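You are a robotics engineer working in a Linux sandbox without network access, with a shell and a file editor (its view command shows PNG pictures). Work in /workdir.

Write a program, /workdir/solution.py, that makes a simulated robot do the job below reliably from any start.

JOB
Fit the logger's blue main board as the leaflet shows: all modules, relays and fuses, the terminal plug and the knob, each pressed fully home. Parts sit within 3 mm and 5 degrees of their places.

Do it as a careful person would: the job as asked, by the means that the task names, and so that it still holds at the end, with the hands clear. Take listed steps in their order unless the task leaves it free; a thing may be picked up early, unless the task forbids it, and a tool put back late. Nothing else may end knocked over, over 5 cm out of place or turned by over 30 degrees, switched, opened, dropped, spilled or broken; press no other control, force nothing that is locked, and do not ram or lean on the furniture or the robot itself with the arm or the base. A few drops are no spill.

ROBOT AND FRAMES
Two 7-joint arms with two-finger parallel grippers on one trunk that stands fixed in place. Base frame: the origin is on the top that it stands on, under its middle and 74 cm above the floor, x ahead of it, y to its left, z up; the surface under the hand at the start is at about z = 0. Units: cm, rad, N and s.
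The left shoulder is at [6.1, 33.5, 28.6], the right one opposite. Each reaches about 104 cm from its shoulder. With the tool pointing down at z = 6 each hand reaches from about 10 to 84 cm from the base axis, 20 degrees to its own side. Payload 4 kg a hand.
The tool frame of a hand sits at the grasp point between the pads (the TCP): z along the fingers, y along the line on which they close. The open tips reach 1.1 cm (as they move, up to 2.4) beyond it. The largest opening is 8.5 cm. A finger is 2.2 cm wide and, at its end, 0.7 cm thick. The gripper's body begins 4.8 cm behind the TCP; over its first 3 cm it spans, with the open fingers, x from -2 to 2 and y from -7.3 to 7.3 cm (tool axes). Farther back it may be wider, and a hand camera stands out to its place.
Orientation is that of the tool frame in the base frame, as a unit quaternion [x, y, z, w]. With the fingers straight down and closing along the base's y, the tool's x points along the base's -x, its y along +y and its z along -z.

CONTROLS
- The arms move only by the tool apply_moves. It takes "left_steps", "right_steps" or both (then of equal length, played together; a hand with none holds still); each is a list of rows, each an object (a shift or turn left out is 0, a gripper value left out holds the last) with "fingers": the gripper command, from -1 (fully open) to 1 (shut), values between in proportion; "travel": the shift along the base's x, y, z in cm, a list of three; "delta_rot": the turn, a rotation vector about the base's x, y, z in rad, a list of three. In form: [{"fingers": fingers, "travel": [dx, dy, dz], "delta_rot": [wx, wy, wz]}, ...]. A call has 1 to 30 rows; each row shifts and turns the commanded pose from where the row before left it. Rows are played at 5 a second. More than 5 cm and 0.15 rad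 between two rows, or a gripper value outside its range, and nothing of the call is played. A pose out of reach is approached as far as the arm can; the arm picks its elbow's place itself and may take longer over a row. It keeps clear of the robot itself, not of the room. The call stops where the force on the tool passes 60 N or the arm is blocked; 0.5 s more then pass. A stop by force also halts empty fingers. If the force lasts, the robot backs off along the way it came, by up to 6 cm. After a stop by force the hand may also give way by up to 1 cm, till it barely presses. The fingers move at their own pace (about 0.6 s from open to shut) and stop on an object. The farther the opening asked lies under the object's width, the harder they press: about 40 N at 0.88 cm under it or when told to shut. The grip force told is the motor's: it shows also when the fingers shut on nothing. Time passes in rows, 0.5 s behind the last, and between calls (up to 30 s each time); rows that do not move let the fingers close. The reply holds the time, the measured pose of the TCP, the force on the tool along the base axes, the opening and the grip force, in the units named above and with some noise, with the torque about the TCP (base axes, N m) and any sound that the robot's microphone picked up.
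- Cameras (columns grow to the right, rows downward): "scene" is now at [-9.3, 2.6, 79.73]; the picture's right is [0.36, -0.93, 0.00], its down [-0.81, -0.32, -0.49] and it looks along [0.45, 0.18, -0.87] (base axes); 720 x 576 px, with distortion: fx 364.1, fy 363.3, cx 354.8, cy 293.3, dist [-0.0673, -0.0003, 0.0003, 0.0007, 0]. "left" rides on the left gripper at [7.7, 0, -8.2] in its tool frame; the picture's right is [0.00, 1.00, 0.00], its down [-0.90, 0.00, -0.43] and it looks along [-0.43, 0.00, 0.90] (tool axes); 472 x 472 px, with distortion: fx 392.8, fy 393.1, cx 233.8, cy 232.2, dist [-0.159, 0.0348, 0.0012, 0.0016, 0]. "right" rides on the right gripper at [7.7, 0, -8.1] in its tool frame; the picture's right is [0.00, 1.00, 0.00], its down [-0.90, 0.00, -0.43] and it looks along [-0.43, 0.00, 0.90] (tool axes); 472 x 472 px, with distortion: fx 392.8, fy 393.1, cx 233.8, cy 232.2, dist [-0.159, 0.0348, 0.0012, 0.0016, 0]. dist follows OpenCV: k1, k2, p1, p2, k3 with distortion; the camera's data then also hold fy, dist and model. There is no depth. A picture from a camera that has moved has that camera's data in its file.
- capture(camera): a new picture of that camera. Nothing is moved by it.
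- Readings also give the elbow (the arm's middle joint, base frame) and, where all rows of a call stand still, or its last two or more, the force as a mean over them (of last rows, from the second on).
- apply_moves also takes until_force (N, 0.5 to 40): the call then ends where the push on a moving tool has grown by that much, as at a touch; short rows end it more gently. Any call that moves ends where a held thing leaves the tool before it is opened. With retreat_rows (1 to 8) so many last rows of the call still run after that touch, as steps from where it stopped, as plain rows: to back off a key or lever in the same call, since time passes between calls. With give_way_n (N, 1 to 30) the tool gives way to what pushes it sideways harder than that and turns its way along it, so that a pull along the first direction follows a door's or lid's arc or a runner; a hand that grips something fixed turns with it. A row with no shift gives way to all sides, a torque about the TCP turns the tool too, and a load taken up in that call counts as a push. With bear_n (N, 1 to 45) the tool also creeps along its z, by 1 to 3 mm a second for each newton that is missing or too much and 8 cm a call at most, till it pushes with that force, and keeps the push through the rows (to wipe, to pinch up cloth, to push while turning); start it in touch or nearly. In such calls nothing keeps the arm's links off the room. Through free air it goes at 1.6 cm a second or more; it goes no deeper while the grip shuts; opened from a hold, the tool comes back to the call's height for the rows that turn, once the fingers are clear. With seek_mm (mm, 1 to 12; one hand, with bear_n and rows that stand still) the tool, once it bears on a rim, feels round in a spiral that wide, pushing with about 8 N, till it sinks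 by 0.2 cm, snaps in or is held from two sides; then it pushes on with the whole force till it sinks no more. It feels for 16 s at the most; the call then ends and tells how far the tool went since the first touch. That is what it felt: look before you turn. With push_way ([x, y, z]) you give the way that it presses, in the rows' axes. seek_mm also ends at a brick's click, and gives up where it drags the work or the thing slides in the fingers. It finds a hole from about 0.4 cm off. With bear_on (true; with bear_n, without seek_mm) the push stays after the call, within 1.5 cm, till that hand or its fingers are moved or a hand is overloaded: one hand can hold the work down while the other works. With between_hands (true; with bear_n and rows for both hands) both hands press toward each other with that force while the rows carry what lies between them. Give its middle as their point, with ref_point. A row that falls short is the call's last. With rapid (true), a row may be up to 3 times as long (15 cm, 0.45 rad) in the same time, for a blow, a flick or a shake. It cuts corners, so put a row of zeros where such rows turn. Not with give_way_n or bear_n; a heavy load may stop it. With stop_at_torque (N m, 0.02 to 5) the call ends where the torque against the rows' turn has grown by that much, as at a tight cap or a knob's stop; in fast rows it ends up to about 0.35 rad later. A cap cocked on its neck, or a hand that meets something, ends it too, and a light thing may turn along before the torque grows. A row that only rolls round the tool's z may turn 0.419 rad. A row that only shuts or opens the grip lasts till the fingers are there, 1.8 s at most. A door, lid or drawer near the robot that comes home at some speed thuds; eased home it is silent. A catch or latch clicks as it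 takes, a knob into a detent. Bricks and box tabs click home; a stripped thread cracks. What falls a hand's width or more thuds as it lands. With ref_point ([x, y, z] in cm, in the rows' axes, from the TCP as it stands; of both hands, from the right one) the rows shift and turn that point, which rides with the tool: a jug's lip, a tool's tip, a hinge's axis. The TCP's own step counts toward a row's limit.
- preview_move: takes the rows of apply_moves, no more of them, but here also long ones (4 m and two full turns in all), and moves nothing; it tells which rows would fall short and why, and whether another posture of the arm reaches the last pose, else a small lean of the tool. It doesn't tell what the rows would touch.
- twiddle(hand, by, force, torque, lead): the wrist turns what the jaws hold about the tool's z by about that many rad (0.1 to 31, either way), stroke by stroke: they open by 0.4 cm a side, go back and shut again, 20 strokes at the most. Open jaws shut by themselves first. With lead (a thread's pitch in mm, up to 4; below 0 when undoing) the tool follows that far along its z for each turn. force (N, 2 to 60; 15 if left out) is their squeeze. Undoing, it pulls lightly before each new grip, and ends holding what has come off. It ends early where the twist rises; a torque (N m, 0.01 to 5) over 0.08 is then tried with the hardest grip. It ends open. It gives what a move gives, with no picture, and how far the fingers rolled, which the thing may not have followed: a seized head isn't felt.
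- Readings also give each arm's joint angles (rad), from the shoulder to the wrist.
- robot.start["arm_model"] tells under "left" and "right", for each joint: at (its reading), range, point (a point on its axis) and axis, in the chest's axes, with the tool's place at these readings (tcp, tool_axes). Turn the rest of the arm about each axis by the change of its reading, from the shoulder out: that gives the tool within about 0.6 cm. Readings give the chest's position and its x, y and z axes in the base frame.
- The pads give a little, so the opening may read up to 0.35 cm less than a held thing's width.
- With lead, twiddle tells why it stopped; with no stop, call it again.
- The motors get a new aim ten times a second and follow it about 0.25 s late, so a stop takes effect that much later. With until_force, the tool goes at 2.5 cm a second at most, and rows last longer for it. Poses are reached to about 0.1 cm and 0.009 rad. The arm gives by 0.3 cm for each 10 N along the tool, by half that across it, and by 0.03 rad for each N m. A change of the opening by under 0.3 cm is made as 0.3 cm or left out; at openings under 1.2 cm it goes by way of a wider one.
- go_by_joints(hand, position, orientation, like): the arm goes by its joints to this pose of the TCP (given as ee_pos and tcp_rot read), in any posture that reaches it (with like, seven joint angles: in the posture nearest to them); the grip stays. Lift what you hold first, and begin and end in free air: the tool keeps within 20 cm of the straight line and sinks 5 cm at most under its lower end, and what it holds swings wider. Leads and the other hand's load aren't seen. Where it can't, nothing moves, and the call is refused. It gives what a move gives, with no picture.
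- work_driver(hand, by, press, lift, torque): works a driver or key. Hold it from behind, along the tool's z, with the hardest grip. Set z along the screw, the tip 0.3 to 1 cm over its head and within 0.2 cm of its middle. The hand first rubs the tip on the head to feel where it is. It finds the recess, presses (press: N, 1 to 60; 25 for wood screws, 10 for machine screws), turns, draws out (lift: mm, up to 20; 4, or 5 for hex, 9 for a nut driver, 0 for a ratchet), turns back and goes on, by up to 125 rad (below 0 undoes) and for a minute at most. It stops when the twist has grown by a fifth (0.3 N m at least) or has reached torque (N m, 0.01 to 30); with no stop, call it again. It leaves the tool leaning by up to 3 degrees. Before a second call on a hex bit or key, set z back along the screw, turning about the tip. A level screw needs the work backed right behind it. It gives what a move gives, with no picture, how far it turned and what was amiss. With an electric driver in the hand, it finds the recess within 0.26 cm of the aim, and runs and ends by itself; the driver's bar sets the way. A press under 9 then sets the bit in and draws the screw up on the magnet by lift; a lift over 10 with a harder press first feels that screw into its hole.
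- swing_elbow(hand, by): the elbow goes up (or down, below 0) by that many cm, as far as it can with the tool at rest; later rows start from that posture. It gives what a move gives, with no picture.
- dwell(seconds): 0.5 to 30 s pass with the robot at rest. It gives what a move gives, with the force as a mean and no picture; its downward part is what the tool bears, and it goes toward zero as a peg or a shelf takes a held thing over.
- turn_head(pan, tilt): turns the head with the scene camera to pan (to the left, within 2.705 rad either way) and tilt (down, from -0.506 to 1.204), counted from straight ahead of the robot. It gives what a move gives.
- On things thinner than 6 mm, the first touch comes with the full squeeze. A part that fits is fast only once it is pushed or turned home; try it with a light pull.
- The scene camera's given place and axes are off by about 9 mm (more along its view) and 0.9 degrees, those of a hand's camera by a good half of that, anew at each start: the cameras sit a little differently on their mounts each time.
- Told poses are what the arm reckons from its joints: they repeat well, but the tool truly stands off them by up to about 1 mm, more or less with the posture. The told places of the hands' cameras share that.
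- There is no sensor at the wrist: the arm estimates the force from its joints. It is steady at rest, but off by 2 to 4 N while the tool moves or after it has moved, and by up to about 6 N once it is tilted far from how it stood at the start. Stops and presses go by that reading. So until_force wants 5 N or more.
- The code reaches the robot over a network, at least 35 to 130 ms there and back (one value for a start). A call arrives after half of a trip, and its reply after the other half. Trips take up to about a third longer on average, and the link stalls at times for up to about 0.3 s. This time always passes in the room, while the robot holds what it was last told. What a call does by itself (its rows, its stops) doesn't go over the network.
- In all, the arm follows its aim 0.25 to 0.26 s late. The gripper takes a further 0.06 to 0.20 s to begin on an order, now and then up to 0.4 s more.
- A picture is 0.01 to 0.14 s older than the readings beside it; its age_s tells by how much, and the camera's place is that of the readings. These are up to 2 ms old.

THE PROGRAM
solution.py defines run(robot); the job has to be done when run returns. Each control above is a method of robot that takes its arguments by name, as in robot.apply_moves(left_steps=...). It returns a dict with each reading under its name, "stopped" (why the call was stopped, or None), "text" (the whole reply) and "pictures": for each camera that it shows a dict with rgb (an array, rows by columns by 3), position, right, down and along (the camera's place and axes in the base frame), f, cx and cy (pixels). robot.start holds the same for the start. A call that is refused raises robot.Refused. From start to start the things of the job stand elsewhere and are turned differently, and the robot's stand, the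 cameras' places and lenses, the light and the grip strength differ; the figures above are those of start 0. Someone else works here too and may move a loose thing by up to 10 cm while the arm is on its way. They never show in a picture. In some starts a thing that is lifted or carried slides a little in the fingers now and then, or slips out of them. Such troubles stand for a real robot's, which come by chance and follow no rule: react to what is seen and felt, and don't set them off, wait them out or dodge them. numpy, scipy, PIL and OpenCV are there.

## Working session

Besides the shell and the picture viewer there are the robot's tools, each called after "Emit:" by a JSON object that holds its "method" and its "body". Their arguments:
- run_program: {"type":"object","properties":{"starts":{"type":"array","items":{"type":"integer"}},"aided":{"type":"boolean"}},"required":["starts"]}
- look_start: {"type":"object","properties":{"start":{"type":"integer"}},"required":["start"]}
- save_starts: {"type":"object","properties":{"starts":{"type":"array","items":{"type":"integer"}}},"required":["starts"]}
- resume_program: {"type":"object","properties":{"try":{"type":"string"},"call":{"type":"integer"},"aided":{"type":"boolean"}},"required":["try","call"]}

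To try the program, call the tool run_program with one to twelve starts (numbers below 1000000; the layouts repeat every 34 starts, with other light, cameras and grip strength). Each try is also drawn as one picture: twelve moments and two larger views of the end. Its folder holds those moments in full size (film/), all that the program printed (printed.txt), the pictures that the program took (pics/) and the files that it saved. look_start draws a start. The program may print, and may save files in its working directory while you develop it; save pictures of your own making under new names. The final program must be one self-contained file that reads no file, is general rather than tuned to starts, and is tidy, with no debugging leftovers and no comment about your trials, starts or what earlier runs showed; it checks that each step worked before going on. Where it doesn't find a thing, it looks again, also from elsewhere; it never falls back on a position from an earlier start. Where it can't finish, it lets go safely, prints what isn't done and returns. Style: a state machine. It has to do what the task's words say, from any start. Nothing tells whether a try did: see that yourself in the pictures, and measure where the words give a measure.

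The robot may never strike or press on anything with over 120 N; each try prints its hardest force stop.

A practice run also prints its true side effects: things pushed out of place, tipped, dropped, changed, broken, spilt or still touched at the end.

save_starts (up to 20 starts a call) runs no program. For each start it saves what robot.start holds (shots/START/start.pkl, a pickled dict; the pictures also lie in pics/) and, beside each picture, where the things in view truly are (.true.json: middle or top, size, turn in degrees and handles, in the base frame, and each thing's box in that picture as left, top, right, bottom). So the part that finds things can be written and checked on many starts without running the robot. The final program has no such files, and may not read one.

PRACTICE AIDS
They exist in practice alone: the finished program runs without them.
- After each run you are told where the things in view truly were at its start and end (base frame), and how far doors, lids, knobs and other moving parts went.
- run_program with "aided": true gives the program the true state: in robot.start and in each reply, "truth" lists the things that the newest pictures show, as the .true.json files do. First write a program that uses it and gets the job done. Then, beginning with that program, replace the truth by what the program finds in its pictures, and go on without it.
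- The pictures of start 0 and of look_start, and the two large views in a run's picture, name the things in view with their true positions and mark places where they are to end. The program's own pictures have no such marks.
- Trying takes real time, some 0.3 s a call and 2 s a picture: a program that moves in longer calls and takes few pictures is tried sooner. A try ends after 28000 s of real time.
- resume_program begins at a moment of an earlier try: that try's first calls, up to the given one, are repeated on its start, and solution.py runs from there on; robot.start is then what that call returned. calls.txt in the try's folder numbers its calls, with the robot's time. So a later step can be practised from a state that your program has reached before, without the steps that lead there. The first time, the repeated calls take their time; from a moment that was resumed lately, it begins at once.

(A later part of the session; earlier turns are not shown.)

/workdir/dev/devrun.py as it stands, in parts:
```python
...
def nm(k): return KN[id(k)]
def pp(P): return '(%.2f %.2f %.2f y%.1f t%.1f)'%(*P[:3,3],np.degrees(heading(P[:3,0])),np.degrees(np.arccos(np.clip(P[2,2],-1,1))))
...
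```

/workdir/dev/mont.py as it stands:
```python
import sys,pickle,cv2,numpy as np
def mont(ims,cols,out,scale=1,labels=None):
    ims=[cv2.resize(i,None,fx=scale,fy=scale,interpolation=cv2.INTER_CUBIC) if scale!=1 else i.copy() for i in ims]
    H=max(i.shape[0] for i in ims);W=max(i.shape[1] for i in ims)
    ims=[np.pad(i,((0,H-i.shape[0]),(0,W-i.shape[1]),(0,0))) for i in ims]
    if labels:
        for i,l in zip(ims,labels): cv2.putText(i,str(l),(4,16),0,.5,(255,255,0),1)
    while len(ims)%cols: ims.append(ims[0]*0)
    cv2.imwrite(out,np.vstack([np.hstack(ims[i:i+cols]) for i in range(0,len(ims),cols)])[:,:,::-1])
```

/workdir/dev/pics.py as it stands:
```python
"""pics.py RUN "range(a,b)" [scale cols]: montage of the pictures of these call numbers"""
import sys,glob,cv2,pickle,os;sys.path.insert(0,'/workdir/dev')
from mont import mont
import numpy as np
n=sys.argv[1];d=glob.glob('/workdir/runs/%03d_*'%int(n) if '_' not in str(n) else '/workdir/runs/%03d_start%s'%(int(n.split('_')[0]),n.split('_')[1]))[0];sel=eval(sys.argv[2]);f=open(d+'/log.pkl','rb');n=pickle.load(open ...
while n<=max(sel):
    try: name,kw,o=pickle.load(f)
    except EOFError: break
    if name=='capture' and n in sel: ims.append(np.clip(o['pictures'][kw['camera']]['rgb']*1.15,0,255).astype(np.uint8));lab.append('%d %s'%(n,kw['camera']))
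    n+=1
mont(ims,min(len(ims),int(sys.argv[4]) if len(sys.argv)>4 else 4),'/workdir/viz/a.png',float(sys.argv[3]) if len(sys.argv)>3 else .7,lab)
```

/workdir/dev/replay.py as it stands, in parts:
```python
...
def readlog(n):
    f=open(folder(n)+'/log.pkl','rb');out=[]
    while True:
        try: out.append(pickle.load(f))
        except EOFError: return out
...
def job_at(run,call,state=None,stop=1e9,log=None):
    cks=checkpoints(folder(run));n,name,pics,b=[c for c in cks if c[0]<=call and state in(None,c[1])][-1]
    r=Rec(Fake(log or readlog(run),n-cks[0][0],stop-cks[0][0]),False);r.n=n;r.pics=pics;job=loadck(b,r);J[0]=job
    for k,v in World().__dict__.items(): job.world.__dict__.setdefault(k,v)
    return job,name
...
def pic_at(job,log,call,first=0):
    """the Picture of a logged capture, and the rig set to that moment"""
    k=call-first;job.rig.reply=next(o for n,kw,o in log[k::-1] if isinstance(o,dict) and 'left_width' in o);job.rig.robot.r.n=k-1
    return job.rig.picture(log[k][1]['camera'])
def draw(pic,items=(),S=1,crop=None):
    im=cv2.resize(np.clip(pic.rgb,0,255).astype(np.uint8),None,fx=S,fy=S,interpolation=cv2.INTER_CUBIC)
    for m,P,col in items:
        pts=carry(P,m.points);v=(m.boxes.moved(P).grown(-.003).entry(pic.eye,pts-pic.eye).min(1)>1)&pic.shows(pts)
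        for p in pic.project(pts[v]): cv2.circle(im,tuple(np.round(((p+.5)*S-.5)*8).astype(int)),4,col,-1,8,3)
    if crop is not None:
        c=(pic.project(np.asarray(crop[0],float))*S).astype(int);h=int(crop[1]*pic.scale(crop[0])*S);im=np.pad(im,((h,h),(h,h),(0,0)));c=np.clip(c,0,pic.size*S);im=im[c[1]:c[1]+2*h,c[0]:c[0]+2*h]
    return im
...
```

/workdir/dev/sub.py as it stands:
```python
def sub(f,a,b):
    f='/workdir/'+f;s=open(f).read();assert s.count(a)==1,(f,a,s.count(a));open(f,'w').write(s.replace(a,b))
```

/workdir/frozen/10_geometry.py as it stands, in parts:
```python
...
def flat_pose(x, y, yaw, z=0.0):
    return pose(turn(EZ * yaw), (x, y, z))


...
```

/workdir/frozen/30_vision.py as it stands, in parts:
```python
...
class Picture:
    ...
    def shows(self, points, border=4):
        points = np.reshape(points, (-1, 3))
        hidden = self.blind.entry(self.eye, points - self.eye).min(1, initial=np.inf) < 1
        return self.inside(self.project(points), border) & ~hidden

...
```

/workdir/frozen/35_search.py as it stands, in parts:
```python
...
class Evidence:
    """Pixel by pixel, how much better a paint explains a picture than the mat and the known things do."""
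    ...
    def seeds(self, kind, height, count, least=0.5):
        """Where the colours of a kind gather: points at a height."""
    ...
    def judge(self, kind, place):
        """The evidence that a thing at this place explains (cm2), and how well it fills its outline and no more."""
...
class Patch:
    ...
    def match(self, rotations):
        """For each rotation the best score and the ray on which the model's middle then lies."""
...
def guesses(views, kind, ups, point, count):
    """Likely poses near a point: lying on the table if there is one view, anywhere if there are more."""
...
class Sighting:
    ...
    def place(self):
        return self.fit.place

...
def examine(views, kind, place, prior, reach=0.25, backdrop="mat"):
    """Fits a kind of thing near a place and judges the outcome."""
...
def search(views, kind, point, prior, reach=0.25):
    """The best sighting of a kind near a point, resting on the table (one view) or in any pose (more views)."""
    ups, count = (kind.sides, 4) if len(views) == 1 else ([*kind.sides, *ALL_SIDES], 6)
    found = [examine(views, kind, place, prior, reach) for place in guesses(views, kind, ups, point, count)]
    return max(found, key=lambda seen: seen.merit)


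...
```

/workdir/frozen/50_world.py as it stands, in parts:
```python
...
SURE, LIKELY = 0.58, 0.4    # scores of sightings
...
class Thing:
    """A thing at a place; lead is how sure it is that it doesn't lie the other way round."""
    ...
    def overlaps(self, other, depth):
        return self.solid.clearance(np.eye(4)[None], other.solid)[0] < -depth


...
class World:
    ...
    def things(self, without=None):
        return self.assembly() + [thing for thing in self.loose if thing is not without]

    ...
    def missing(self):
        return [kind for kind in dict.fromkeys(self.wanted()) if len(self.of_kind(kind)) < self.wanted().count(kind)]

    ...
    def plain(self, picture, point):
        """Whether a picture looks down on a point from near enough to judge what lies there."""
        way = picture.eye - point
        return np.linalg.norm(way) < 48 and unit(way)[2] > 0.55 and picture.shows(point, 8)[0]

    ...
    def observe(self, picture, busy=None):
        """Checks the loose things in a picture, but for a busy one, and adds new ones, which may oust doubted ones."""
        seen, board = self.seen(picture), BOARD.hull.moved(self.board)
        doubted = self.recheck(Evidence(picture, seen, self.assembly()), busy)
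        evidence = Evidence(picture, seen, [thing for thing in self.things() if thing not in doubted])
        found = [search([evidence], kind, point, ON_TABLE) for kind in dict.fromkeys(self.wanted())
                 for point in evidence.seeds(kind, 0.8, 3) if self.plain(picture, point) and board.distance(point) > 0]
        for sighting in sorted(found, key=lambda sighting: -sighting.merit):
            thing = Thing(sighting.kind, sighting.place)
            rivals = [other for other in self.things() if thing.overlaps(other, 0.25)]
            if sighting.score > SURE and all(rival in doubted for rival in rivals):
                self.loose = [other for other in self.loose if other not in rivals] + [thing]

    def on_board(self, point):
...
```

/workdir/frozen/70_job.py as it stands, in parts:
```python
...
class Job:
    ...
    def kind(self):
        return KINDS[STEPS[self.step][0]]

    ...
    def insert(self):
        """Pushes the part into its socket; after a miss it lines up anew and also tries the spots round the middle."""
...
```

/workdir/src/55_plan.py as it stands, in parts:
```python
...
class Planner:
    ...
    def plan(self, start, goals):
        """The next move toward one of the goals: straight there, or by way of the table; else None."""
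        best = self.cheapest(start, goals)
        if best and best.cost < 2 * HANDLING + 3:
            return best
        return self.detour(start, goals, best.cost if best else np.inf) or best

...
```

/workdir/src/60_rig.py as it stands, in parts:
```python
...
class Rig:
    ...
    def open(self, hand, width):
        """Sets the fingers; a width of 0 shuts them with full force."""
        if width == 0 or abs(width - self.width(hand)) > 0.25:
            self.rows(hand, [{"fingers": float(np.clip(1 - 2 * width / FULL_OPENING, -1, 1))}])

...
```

```bash
cd /workdir && sed -n 1,66p runs/026_start14/log.txt | cut -c1-170 | grep -v "sight_board\|rel \[\|held\|watched"; cat src/20_things.py
```

```text
[survey] step None #0 pic 0 t 0 real 0 (robot 0)
   board ('(28.08 -14.97 -0.00 y-90.5 t0.0)', 'g847.7 q0.85 s0.83 n1520 sc0.84', ' TRUE d[0.57 0.03 0.05] y-90 t0')
   leaflet (50.50 -15.00 0.00 y-91.5 t0.0)
   board ('(28.13 -15.09 -0.00 y-90.4 t0.0)', 'g848.5 q0.86 s0.82 n1498 sc0.84', ' TRUE d[ 0.63 -0.09  0.05] y-90 t0')
   leaflet (50.50 -15.00 0.00 y-91.2 t0.0)
[calibrate] step None #18 pic 18 t 33 real 21 (robot 11)
   calib sup 0.79 [-0.01 -0.08  0.36 -0.25  0.2   0.12] (26.47 -15.74 0.00 y-90.6 t0.0)
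   calib sup 0.81 [ 0.89 -0.65  0.01 -0.23  0.44 -0.24] (27.49 -15.09 0.00 y-90.1 t0.0)
   calib sup 0.66 [ 0.84 -0.7  -0.01 -0.31  0.54 -0.45] (27.47 -15.09 0.00 y-89.9 t0.0)
   calib sup 0.82 [ 0.83 -0.7  -0.01 -0.32  0.55 -0.43] (27.47 -15.08 0.00 y-89.9 t0.0)
   calib sup 0.89 [ 0.03  0.04 -0.29  0.07  0.3   0.17] (28.01 -16.08 -0.00 y-90.7 t0.0)
   calib sup 0.73 [ 0.91  0.4   0.28  0.27  0.62 -0.26] (27.47 -14.99 -0.00 y-90.2 t0.0)
   calib sup 0.88 [ 0.92  0.38  0.27  0.27  0.62 -0.32] (27.48 -15.02 0.00 y-90.1 t0.0)
   calib sup 0.85 [ 0.91  0.37  0.26  0.25  0.61 -0.36] (27.49 -15.03 0.01 y-90.1 t0.0)
   calib sup 0.83 [ 0.53 -0.82 -0.51 -0.89 -0.22 -0.37] (27.48 -15.03 0.01 y-90.1 t0.0)
   leaflet (50.00 -15.00 0.00 y-91.2 t0.0)
[take_stock] step None #60 pic 60 t 130 real 63 (robot 43)
   + stand (27.47 16.32 -0.00 y90.1 t0.0) TRUE d[-0.03 -0.18 -0.  ] y-90 t0 pic 63
   + display (32.02 7.41 -0.00 y-84.8 t0.0) TRUE d[ 0.02 -0.09  0.03] y-85 t0 pic 63
   + relay (11.65 -45.15 1.08 y-73.8 t90.0) TRUE d[-0.01 -0.18 -0.02] y-75 t90 pic 65
   + shunt (29.35 -35.79 -0.00 y-71.6 t0.0) TRUE d[-0.05 -0.09 -0.03] y-72 t0 pic 65
   + driver (18.71 -33.10 -0.00 y-22.8 t0.0) TRUE d[ 0.01 -0.1  -0.06] y-23 t0 pic 65
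   + plug (34.15 -31.38 0.74 y-118.2 t90.0) TRUE d[-0.06 -0.14 -0.06] y-118 t90 pic 65
   + knob (28.08 -42.49 0.00 y47.8 t0.0) TRUE d[-0.02 -0.09 -0.05] y-157 t0 pic 65
   + relay (44.54 -54.16 1.08 y-154.7 t90.0) TRUE d[ 0.12 -0.01 -0.02] y-155 t90 pic 70
   + red fuse (50.56 18.00 0.19 y-129.9 t88.4) TRUE d[ 0.03 -0.1   0.01] y-130 t88 pic 77
   + relay (11.95 3.73 3.87 y38.1 t179.9) TRUE d[ 2.15 49.22  0.84] y-75 t90 pic 95
[next_step] step None #102 pic 102 t 240 real 127 (robot 74)
[overlook] step 0 #102 pic 102 t 240 real 127 (robot 74)
[find] step 0 #106 pic 106 t 249 real 131 (robot 78)
[inspect] step 0 #106 pic 106 t 249 real 131 (robot 78)
   measure display (31.99 7.45 -0.17 y-84.8 t0.1) g111.0 q0.70 s0.87 n1104 sc0.78 lead 7.41 TRUE d[-0.01 -0.06 -0.14] y-85 t0 pic 113
   settle table (32.00 7.45 -0.12 y-84.9 t0.0)  TRUE d[-0.   -0.05 -0.09] y-85 t0
[plan] step 0 #113 pic 113 t 265 real 138 (robot 83)
   plan left w2.36 0>0 board (31.29 -8.84 2.01 y-90.1 t0.0) cost 1.5
[approach] step 0 #114 pic 114 t 265 real 139 (robot 84)
   confirm True (32.02 7.45 -0.12 y-84.8 t0.0)  TRUE d[ 0.02 -0.05 -0.09] y-85 t0 pic 118
[pick] step 0 #121 pic 118 t 276 real 143 (robot 87)
     #122 shut w 2.39 F [-0.9, 0.3, 0.4]
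   gripped [ 0.    0.02  0.01  0.16 -0.01 -0.01] sup 0.84 n 255 marks 288 pic 123 TRUE d[ 0.   -0.06 -0.09] y-85/-85 t0/0
[carry] step 0 #124 pic 123 t 279 real 144 (robot 88)
[watch] step 0 #125 pic 123 t 281 real 145 (robot 89)
[line_up] step 0 #129 pic 123 t 292 real 151 (robot 93)
[insert] step 0 #135 pic 134 t 298 real 158 (robot 97)
     #136 apply_moves STOP stopped in row 21 (left hand): FORCE
     #136 heard snap
[verify] step 0 #138 pic 134 t 305 real 162 (robot 100)
   height 0 -0.11 -0.11 g44.2 q0.56 s0.82 n480 sc0.69 | 0.29 g17.6 q0.12 s0.27 n160 sc0.20 | 0.42 g13.0 q0.03 s0.29 n174 sc0.16 pic 149
[next_step] step 0 #149 pic 149 t 327 real 169 (robot 107)
[overlook] step 1 #149 pic 149 t 327 real 169 (robot 107)
[find] step 1 #153 pic 153 t 334 real 172 (robot 110)
[inspect] step 1 #179 pic 179 t 390 real 193 (robot 127)
# ---------------------------------------------------------------------------- the things of the job
# A part's frame has the board's axes when it is fitted, with the origin under its tongues.

TONGUE, DECK, SOCKET_TOP = 0.8, 1.8, 2.7
CARD_TOP = TONGUE + 0.16

# Keyed pairs of tongues: half their spacing, the length of the one at +y, the length of the other.
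KEYS = {"display": (1.35, 4.1, 2.4), "controller": (1.2, 4.8, 3.3), "driver": (1.45, 2.6, 1.6),
        "shunt": (1.05, 2.0, 1.1), "relay": (0.64, 2.0, 1.2)}
PLUG_TONGUES = ((-0.56, 0.97), (0.76, 0.57))
PLUG_POLES = (-0.85, -0.283, 0.283, 0.85)

# The leaflet's steps in their order: the kind of part and its place on the board.
STEPS = (("display", -6.2, 3.8), ("controller", -6.6, -1.4), ("driver", 1.4, 3.8), ("shunt", 0.8, -1.4),
         ("relay", 7.2, 4.2), ("relay", 7.2, -0.2), ("red fuse", -8.6, -5.4), ("blue fuse", -4.6, -5.4),
         ("plug", 0.8, -5.3), ("knob", 7.6, -4.4))


def decal(paint, x, y, length, depth, height):
    return block(paint, x, y, length, depth, height - 0.01, height + 0.003)


def socket(paint, x, y, length, depth, low, high, rim):
    return [block(paint, x, y, length, depth, low, high),
            decal("hole", x, y, length - 2 * rim, depth - 2 * rim, high)]


def tongues(name):
    spacing, *lengths = KEYS[name]
    return [block("black", 0, y, length, 0.44, 0, TONGUE) for y, length in zip((spacing, -spacing), lengths)]


def module(name, paint, length, depth, *fittings):
    spacing, *lengths = KEYS[name]
    pins = [decal("solder", 0, y, row - 0.1, 0.15, CARD_TOP) for y, row in zip((spacing, -spacing), lengths)]
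    return Model([*tongues(name), block(paint, 0, 0, length, depth, TONGUE, CARD_TOP), *pins, *fittings])


def fuse(paint):
    return Model([*(block("steel", x, 0, 0.52, 0.07, 0, 0.65) for x in (-0.46, 0.46)),
                  block(paint, 0, 0, 1.85, 0.41, 0.65, 1.7), block(paint, 0, 0, 1.92, 0.47, 1.7, 1.9)], 0.08)


def main_board():
    pieces = [block("steel", 0, 0, 24.4, 15.4, 0, 0.6), block("board", 0, 0, 22.0, 13.4, DECK - 0.16, DECK)]
    pieces += [drum("steel", x, y, 0.52, DECK, DECK + 0.12, 3) for x in (-10.52, 10.52) for y in (-6.22, 6.22)]
    for name, x, y in STEPS:
        if name in KEYS:
            spacing, *lengths = KEYS[name]
            for side, length in zip((spacing, -spacing), lengths):
                pieces += socket("black", x, y + side, length + 0.48, 0.93, DECK, SOCKET_TOP, 0.18)
        elif name == "plug":
            for side, length in PLUG_TONGUES:
                pieces += socket("green", x + side, y, length + 0.44, 1.22, DECK, SOCKET_TOP, 0.14)
        elif name == "knob":
            pieces += [block("steel", x, y, 1.3, 1.3, DECK, 2.48), drum("steel", x, y, 0.6, 2.48, 4.3, 3)]
        else:
            pieces += socket("white", x, y, 2.06, 0.75, DECK, SOCKET_TOP, 0.28)
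    return Model(pieces, 0.25)


@dataclass
class Clasp:
    """A block of a part that the pads can hold by its faces across z; a rough one only encloses the part."""
    frame: np.ndarray
    half: np.ndarray
    dislike: float
    rough: bool = False

    @property
    def width(self):
        return 2 * self.half[2]


def clasp(axis, x, y, length, depth, low, high, dislike=0.0, yaw=0.0):
    half = np.array([length, depth, high - low]) / 2
    order = [(axis + 1) % 3, (axis + 2) % 3, axis]
    return Clasp(pose(turn(EZ * yaw)[:, order], (x, y, (low + high) / 2)), half[order], dislike)


def rough_clasps(model, place):
    """Upright blocks round a part as it lies, in all directions; those in line with its own axes are liked best."""
    first = heading(place[:3, np.abs(place[2, :3]).argmin()])
    for yaw in first + np.arange(12) * np.pi / 12:
        axes = place[:3, :3].T @ turn(EZ * yaw)[:, [1, 2, 0]]
        corners = model.solid.corners().reshape(-1, 3) @ axes
        low, high = corners.min(0), corners.max(0)
        if high[2] - low[2] < 7.2:
            slant = np.arccos(min(np.abs(axes[:, 2]).max(), 1))
            yield Clasp(pose(axes, axes @ (low + high) / 2), (high - low) / 2, 2 + 8 * slant, True)


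class Kind:
    """A kind of thing. Twins are the turns that change nothing, the double is one that is easily mistaken.

    Its origin is at the height home when it is fitted, and lead above that when it first meets its socket.
    The margin is what the fingers keep from everything else while they hold it.
    """

    def __init__(self, model, clasps=(), symmetry=1, double=EZ, home=2.0, lead=0.7, margin=0.17):
        self.model, self.clasps, self.home, self.lead, self.margin = model, clasps, home, lead, margin
        self.double = None if double is None else nudge(np.r_[0, 0, 0, double * np.pi], model.middle)
        self.twins = [flat_pose(0, 0, 2 * np.pi * k / symmetry) for k in range(symmetry)]
        self.rolls, self.sides = symmetry > 2, []
        for up in model.resting_sides():
            if all(up @ twin[:3, :3] @ other < 0.97 for other in self.sides for twin in self.twins):
                self.sides.append(up)
        self.all_sides = np.array([twin[:3, :3] @ side for side in self.sides for twin in self.twins])
        self.telling = [paint for paint in model.palette if PAINTS[paint] not in DULL_PAINTS]

    def nearest_side(self, ups):
        return self.all_sides[(ups @ self.all_sides.T).argmax(-1)]

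    def landing(self, ups):
        """For directions that point up when the thing is let go on a table, those that do once it has toppled."""
        corners = self.model.solid.corners().reshape(-1, 3) - self.model.weight
        for step in np.linspace(0.12, 0.02, 40):
            foot = corners[(ups @ corners.T).argmin(1)]
            ups = unit(ups + step * unit(foot - ups * (foot * ups).sum(1, keepdims=True)))
        return self.nearest_side(ups)


def module_kind(name, paint, length, depth, fittings, grip_block, dislikes):
    spacing, long, short = KEYS[name]
    clasps = [clasp(axis, *grip_block, dislike) for axis, dislike in enumerate(dislikes)]
    clasps += [clasp(1, 0, 0, short, 2 * spacing + 0.44, 0, TONGUE, 1.0),
               clasp(0, 0, spacing, long, 0.44, 0, TONGUE, 1.5)]
    return Kind(module(name, paint, length, depth, *fittings), clasps)


def fuse_kind(paint):
    """At its ends a fuse is held by the body alone: on the cap, which stands proud, it would twist."""
    clasps = [clasp(0, 0, 0, 1.8, 0.41, 0.65, 1.55), clasp(1, 0, 0, 1.9, 0.44, 0.65, 1.9),
              clasp(2, 0, 0, 1.9, 0.44, 0, 1.9, 3.0)]
    return Kind(fuse(paint), clasps, symmetry=2, double=None, home=2.1, lead=0.6, margin=0.06)


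BOARD = main_board()
KINDS = {
    "display": module_kind(
        "display", "laminate", 8.0, 3.6,
        [block("black", 0, 0, 7.08, 2.36, CARD_TOP, 1.86), decal("screen", 0, 0, 6.42, 1.53, 1.86)],
        (0, 0, 7.08, 2.36, CARD_TOP, 1.86), (1.0, 0.0)),
    "controller": module_kind(
        "controller", "pine", 6.2, 3.0,
        [block("steel", -0.6, 0, 3.0, 1.7, CARD_TOP, 1.75), block("steel", 2.68, 0, 0.84, 0.9, CARD_TOP, 1.28),
         drum("red", -2.63, 0.29, 0.38, CARD_TOP, 1.17, 2)],
        (-0.6, 0, 3.0, 1.7, CARD_TOP, 1.75), (1.0, 0.0)),
    "driver": module_kind(
        "driver", "wine", 3.6, 3.6,
        [block("black", -0.39, 0, 2.2, 2.0, CARD_TOP, 1.25),
         *(block("black", -1.415 + 0.41 * k, 0, 0.15, 2.0, 1.25, 2.68) for k in range(6)),
         *(drum("navy", 1.25, y, 0.77, CARD_TOP, 2.02, 3) for y in (-0.49, 0.49)),
         *(drum("steel", 1.25, y, 0.57, 2.01, 2.04, 3) for y in (-0.49, 0.49))],
        (-0.39, 0, 2.2, 2.0, CARD_TOP, 2.68), (1.0, 0.0)),
    "shunt": module_kind(
        "shunt", "violet", 3.0, 2.8, [block("white", -0.2, 0, 2.2, 1.2, CARD_TOP, 1.95)],
        (-0.2, 0, 2.2, 1.2, CARD_TOP, 1.95), (0.0, 0.8)),
    "relay": Kind(
        Model([*tongues("relay"), block("black", 0, 0, 2.78, 2.16, TONGUE, 1.2),
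               block("orange", 0, 0, 2.78, 2.16, 1.2, 3.87), decal("white", 0, 0.67, 1.7, 0.36, 3.87)]),
        [*(clasp(axis, 0, 0, 2.78, 2.16, TONGUE, 3.87) for axis in (0, 1)), clasp(2, 0, 0, 1.2, 1.7, 0, 3.87, 2.0)]),
    "red fuse": fuse_kind("red"),
    "blue fuse": fuse_kind("blue"),
    "plug": Kind(
        Model([*(block("green", x, 0, length, 0.79, 0, TONGUE) for x, length in PLUG_TONGUES),
               block("green", 0, 0, 2.39, 1.47, TONGUE, 2.27),
               *(drum("steel", x, 0.18, 0.36, 2.26, 2.285, 2) for x in PLUG_POLES),
               *(block("black", x, -0.732, 0.32, 0.013, 1.25, 1.6) for x in PLUG_POLES)], 0.1),
        [*(clasp(axis, 0, 0, 2.39, 1.47, TONGUE, 2.27) for axis in (0, 1)), clasp(2, 0, 0, 2.0, 0.79, 0, 2.27, 2.0)]),
    "knob": Kind(
        Model([drum("mirror", 0, 0, 2.02, 0, 1.6, 6), drum("mirror", 0, 0, 1.82, 1.6, 1.7, 6),
               drum("hole", 0, 0, 0.65, -0.003, 0.01, 2)], 0.1),
        [clasp(1, 0, 0, 0.6, 2.02, 0, 1.65, 0.0, yaw) for yaw in np.arange(6) * np.pi / 6],
        symmetry=12, double=EX, home=3.0, lead=1.3),
    "stand": Kind(
        Model([block("grey", 0, 0, 4.4, 7.58, 0, 0.3),
               *(piece for y in (-2, 2) for piece in socket("grey", 0, y, 2.15, 0.85, 0.3, 1.2, 0.3))], 0.2),
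        symmetry=2, double=None),
}
BOARD_KIND = Kind(BOARD)
BOARD_KIND.sides, BOARD_KIND.telling = [EZ], [PAINTS.index("board")]
SEATS = [flat_pose(x, y, 0, KINDS[name].home) for name, x, y in STEPS]


@lru_cache(None)
def assembled(steps):
    """The board with the parts of these steps on it; its long edges, which cast shadows, count for little."""
    parts = [(paint, boxes.moved(SEATS[step])) for step in steps for paint, boxes in KINDS[STEPS[step][0]].model.pieces]
    return Model(BOARD.pieces + parts, 0.14, 8)
```

```bash
cd /workdir && cat > /tmp/t5.py <<'E'
import sys;sys.path.insert(0,'/workdir/dev')
from replay import *
L=readlog('26_14');job,_=job_at('26_14',102,'next_step',log=L);w=job.world
ghost=[t for t in w.loose if nm(t.kind)=='relay'][-1];w.loose.remove(ghost)
ims=[]
for c in [n for n in range(78,180) if L[n][0]=='capture' and L[n][1]['camera']!='scene']:
    p=pic_at(job,L,c)
    if not p.shows(ghost.middle)[0]: continue
    seen=w.seen(p);ev=Evidence(p,seen,w.things())
    s=examine([ev],ghost.kind,ghost.place,ON_TABLE);print(c,sg(s),ev.judge(ghost.kind,ghost.place),w.plain(p,ghost.middle))
    im=draw(p,[(ghost.kind.model,ghost.place,(255,0,255))]);im[~seen]//=2;ims.append(im)
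mont(ims[:8],4,'/workdir/viz/a.png',1)
E
OMP_NUM_THREADS=1 python3 /tmp/t5.py
```

```text
95 g18.0 q0.69 s0.61 n125 sc0.65 Verdict(gain=np.float64(18.057650537466145), quality=np.float64(0.6935566504236678), in_view=np.float64(1.0)) True
113 g-15.3 q-1.00 s0.31 n95 sc-0.75 Verdict(gain=np.float64(-13.74595181241668), quality=np.float64(-0.9890119492168158), in_view=np.float64(0.41083640189374016)) False
131 g-14.6 q-0.66 s0.09 n18 sc-0.41 Verdict(gain=np.float64(-14.613765191114425), quality=np.float64(-0.6668991880267079), in_view=np.float64(0.6148893360160966)) True
134 g-18.5 q-0.72 s0.07 n16 sc-0.47 Verdict(gain=np.float64(-14.953762617358487), quality=np.float64(-0.6753857774759711), in_view=np.float64(0.6095890410958904)) True
```

View /workdir/viz/a.png

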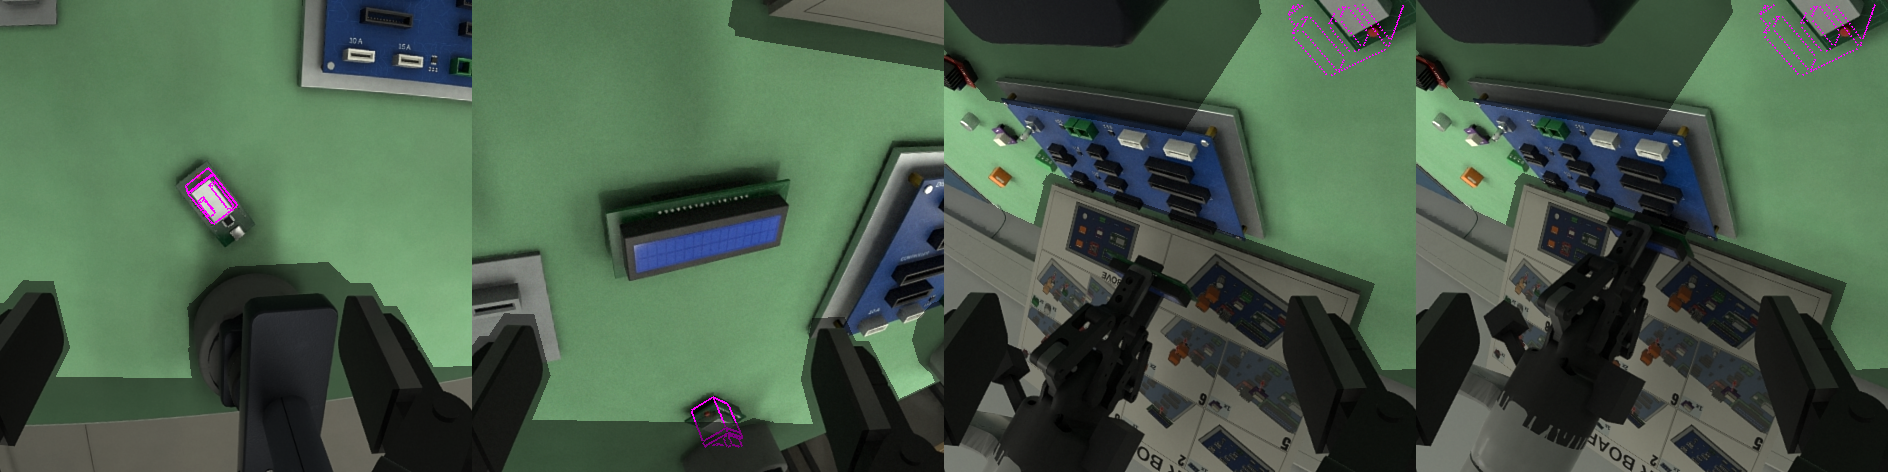

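```bash
cd /workdir && cat src/15_model.py | head -40; cat > /tmp/t6.py <<'E'
import sys;sys.path.insert(0,'/workdir/dev')
from replay import *
L=readlog('26_14');job,_=job_at('26_14',102,'next_step',log=L);w=job.world
ghost=[t for t in w.loose if nm(t.kind)=='relay'][-1];w.loose.remove(ghost)
p=pic_at(job,L,95);ev=Evidence(p,w.seen(p),w.things())
for kind in KINDS.values():
    for pt in ev.seeds(kind,.8,3):
        s=search([ev],kind,pt,ON_TABLE);print(nm(kind),pt.round(1),pp(s.place),sg(s),'%.1f'%s.merit)
K=KINDS['controller'];s=examine([ev],K,flat_pose(11,3.2,np.radians(-142.2)),ON_TABLE);print(pp(s.place),sg(s),s.merit)
for g in guesses([ev],K,K.sides,np.array([11,3.2,.8]),4): print(pp(g))
im=draw(p,[(K.model,s.place,(255,0,255))],4,(s.place[:3,3],5));mont([im,draw(p,[],4,(s.place[:3,3],5))],2,'/workdir/viz/a.png',1)
E
OMP_NUM_THREADS=1 python3 /tmp/t6.py
```

```text
# ---------------------------------------------------------------------------- box models

# Colours as they show in a picture that is balanced on the table's mat.
COLOURS = {
    "mat": (100, 140, 100), "black": (42, 43, 43), "hole": (6, 7, 7), "steel": (132, 134, 129),
    "white": (195, 193, 178), "board": (18, 42, 86), "laminate": (26, 68, 36), "pine": (25, 52, 33),
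    "screen": (62, 87, 163), "red": (178, 52, 44), "wine": (95, 24, 18), "violet": (62, 32, 78),
    "orange": (205, 104, 30), "green": (55, 130, 66), "blue": (45, 95, 180), "navy": (20, 34, 58),
    "grey": (111, 114, 108), "solder": (100, 105, 98), "mirror": (130, 188, 134),
}
PAINTS = list(COLOURS)
DULL_PAINTS = ("black", "hole", "mirror", "solder", "navy")
GLOSSY_PAINTS = ("red", "orange", "green", "blue")
PALETTE = np.array(list(COLOURS.values()), np.float32)
MIRROR, STEEL = PAINTS.index("mirror"), PAINTS.index("steel")


def block(paint, x, y, length, depth, low, high):
    return paint, Boxes([(x, y, (low + high) / 2)], [np.eye(3)], [(length / 2, depth / 2, (high - low) / 2)])


def drum(paint, x, y, diameter, low, high, count=4):
    """An upright cylinder, as the union of slats turned about its axis."""
    half_angle = np.pi / 2 / count
    radius = diameter / 2 / np.sqrt(np.sinc(1 / count))
    half = (radius * np.cos(half_angle), radius * np.sin(half_angle), (high - low) / 2)
    return paint, Boxes([(x, y, (low + high) / 2)] * count,
                        [turn(EZ * 2 * half_angle * k) for k in range(count)], [half] * count)


class Model:
    """A rigid thing made of painted boxes, with points along its edges: at a spacing, but no more than most."""

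    def __init__(self, pieces, spacing=0.12, most=100):
        self.pieces = pieces
        self.boxes = Boxes.join(boxes for _, boxes in pieces)
        self.paints = np.concatenate([[PAINTS.index(paint)] * len(boxes) for paint, boxes in pieces])
        self.palette = np.unique([*self.paints, *[STEEL] * (MIRROR in self.paints)])
        corners = self.boxes.corners().reshape(-1, 3)
        self.low, self.high = corners.min(0), corners.max(0)
controller [11.4  3.5  0.8] (11.05 3.21 -0.00 y-142.8 t0.0) g26.4 q0.48 s0.37 n185 sc0.43 22.3
controller [7.9 1.6 0.8] (11.05 3.21 -0.00 y-142.8 t0.0) g26.5 q0.48 s0.37 n187 sc0.43 22.5
driver [11.4  3.5  0.8] (11.09 4.84 1.94 y129.8 t99.8) g12.7 q0.34 s0.33 n92 sc0.33 9.5
driver [8.9 1.4 0.8] (10.82 5.13 1.94 y130.5 t99.8) g12.0 q0.30 s0.29 n80 sc0.29 7.9
shunt [11.4  3.5  0.8] (10.96 4.06 1.69 y57.2 t128.9) g10.0 q0.23 s0.28 n76 sc0.26 6.3
shunt [9.4 1.9 0.8] (10.96 4.06 1.69 y56.5 t128.9) g10.0 q0.24 s0.28 n76 sc0.26 6.3
shunt [12.9  5.3  0.8] (11.15 3.91 1.69 y-131.1 t128.9) g9.1 q0.20 s0.35 n93 sc0.28 7.1
relay [11.4  3.5  0.8] (11.95 3.73 3.87 y38.1 t179.9) g18.1 q0.69 s0.61 n125 sc0.65 22.1
relay [9.1 1.7 0.8] (11.95 3.73 3.87 y38.1 t179.9) g18.0 q0.69 s0.61 n126 sc0.65 22.2
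relay [13.6  5.2  0.8] (11.95 3.73 3.87 y38.1 t179.9) g18.1 q0.69 s0.61 n126 sc0.65 22.3
red fuse [11.2  3.4  0.8] (10.05 3.86 0.19 y37.9 t88.4) g2.0 q-0.55 s0.39 n62 sc-0.30 1.6
red fuse [12.5  4.2  0.8] (12.30 4.41 0.19 y-51.2 t88.4) g1.9 q-0.61 s0.35 n60 sc-0.36 1.2
red fuse [10.1  2.3  0.8] (10.05 3.86 0.19 y37.6 t88.4) g2.0 q-0.55 s0.39 n63 sc-0.30 1.7
blue fuse [11.2  3.4  0.8] (11.07 2.00 0.19 y-154.6 t88.4) g1.9 q-0.55 s0.35 n58 sc-0.30 1.3
blue fuse [12.1  4.7  0.8] (12.51 3.05 0.19 y-134.8 t88.4) g1.9 q-0.57 s0.34 n59 sc-0.32 1.0
blue fuse [10.1  2.3  0.8] (11.99 3.84 0.19 y-56.9 t88.4) g2.0 q-0.64 s0.26 n42 sc-0.39 0.4
plug [11.3  3.5  0.8] (9.92 1.90 0.74 y-42.1 t90.0) g3.8 q-0.34 s0.35 n66 sc-0.09 2.8
plug [9.7 2.2 0.8] (9.86 1.85 0.74 y-40.8 t90.0) g3.8 q-0.37 s0.33 n61 sc-0.12 2.4
plug [12.7  4.9  0.8] (11.13 4.59 0.73 y-141.4 t90.0) g3.4 q-0.15 s0.41 n74 sc0.10 3.2
knob [11.2  3.4  0.8] (11.34 3.32 1.00 y128.4 t90.0) g10.2 q0.27 s0.56 n114 sc0.41 12.4
knob [12.5  4.8  0.8] (11.17 3.60 1.00 y126.4 t90.0) g9.8 q0.24 s0.53 n108 sc0.38 11.4
knob [9.8 2.2 0.8] (10.30 2.88 1.00 y114.7 t90.0) g9.2 q0.20 s0.37 n64 sc0.28 7.7
stand [11.4  3.5  0.8] (11.06 3.20 0.00 y126.3 t0.0) g-3.8 q-0.04 s0.35 n72 sc0.15 -3.8
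(11.02 3.24 -0.00 y-142.1 t0.0) g26.6 q0.49 s0.38 n189 sc0.43 22.865277451726545
(11.02 3.21 0.00 y-141.7 t0.0)
(11.48 3.01 1.77 y33.7 t129.4)
(10.99 3.78 1.77 y-140.0 t129.4)
(11.22 3.41 0.00 y40.0 t0.0)
```

View /workdir/viz/a.png

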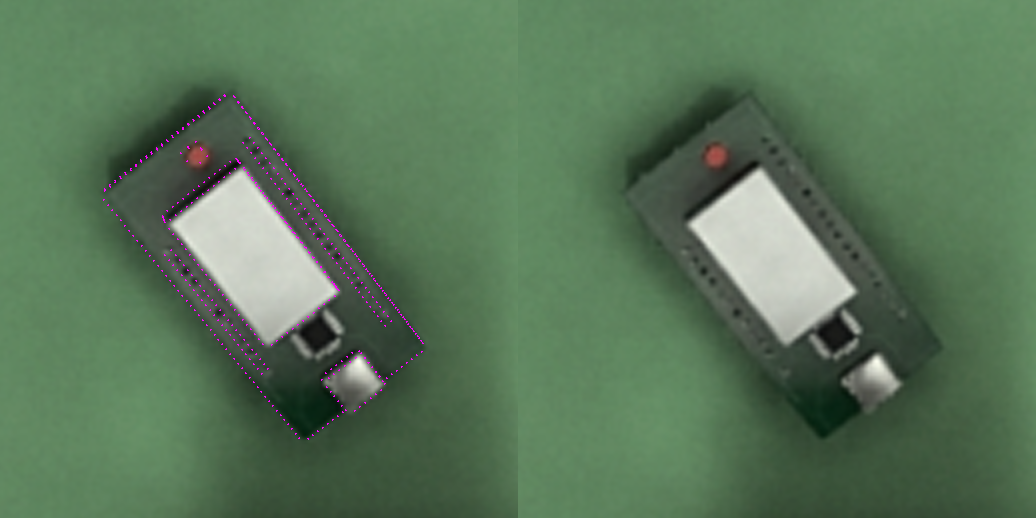

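```bash
cd /workdir && python3 - <<'E'
import sys;sys.path.insert(0,'/workdir/dev')
from sub import sub
sub('src/50_world.py','''        for sighting in sorted(found, key=lambda sighting: -sighting.merit):
            thing = Thing(sighting.kind, sighting.place)
            rivals = [other for other in self.things() if thing.overlaps(other, 0.25)]
            if sighting.score > SURE and all(rival in doubted for rival in rivals):
                self.loose = [other for other in self.loose if other not in rivals] + [thing]
''','''        missing, unsure = self.missing(), []
        for sighting in sorted(found, key=lambda sighting: -sighting.merit * (1 + 0.3 * (sighting.kind in missing))):
            thing = Thing(sighting.kind, sighting.place)
            rivals = [other for other in self.things() + unsure if thing.overlaps(other, 0.25)]
            if sighting.score > SURE and all(rival in doubted for rival in rivals):
                self.loose = [other for other in self.loose if other not in rivals] + [thing]
            elif sighting.score > LIKELY and not rivals:
                unsure.append(thing)
''')
E
cat > /tmp/t7.py <<'E'
import glob,re,collections
S=collections.defaultdict(list)
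for f in sorted(glob.glob('/workdir/runs/02*/log.txt')):
    L=open(f).read().split('\n');plan=None;i=0
    for i,l in enumerate(L):
        m=re.match(r'   plan (\w+) w([\d.]+) (\S+) board',l)
        if m: plan=m.groups();first=True
        m=re.match(r'\[insert\] step (\d+) #(\d+)',l)
        if m and plan and first:
            first=False
            nxt=next((x for x in L[i+1:] if x.startswith('[')),'')
            S[(int(m[1]),plan[1])].append((nxt.startswith('[verify'),f.split('/')[-2],m[2],plan[2]))
for k in sorted(S): print(k,len(S[k]),[x[1:] for x in S[k] if not x[0]])
E
python3 /tmp/t7.py;  python3 dev/pics.py 26_11 "[243,244,254,255,324,325,327,328]" 1 4
```

```text
(0, '2.36') 16 [('025_start10', '125', '0>0')]
(1, '1.70') 16 [('022_start31', '139', '0>0'), ('025_start10', '177', '5l>5l'), ('025_start9', '146', '0>0'), ('026_start11', '187', '10l>10l'), ('026_start13', '169', '0>0')]
(2, '2.00') 16 [('020_start1', '217', '5l>5l'), ('021_start1', '220', '5l>5l'), ('022_start31', '189', '5l>5l'), ('023_start1', '243', '5l>5l'), ('023_start5', '215', '5l>5l')]
(2, '2.20') 1 [('026_start11', '248', '0>0')]
(3, '1.20') 4 [('021_start1', '267', '10l>10l'), ('022_start1', '372', '10l>10l'), ('023_start1', '304', '10l>10l'), ('025_start8', '281', '20l>20l')]
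(3, '2.20') 11 [('020_start2', '266', '0>0'), ('021_start12', '245', '5l>5l'), ('026_start11', '375', '0>0'), ('026_start13', '283', '5l>5l')]
(4, '2.16') 5 []
(4, '2.78') 10 [('020_start2', '314', '45l>45h'), ('022_start1', '431', '45l>45h')]
(5, '2.16') 5 []
(5, '2.78') 11 [('021_start1', '409', '35l>55h'), ('021_start12', '389', '60h>30l'), ('026_start11', '536', '60h>30l')]
(6, '1.80') 14 [('021_start1', '605', '58h>30l')]
(7, '1.80') 14 [('021_start12', '580', '48h>40l')]
(8, '1.47') 3 [('025_start8', '637', '0>0')]
(8, '2.39') 10 [('021_start12', '701', '60h>30l'), ('023_start1', '658', '60h>30l'), ('024_start6', '1036', '60h>30l')]
(9, '2.02') 18 [('021_start12', '743', '0>0'), ('022_start1', '784', '0>0'), ('022_start1', '912', '10l>0'), ('022_start1', '988', '0>0'), ('022_start1', '1053', '0>0'), ('022_start1', '1179', '4>20l')]
```

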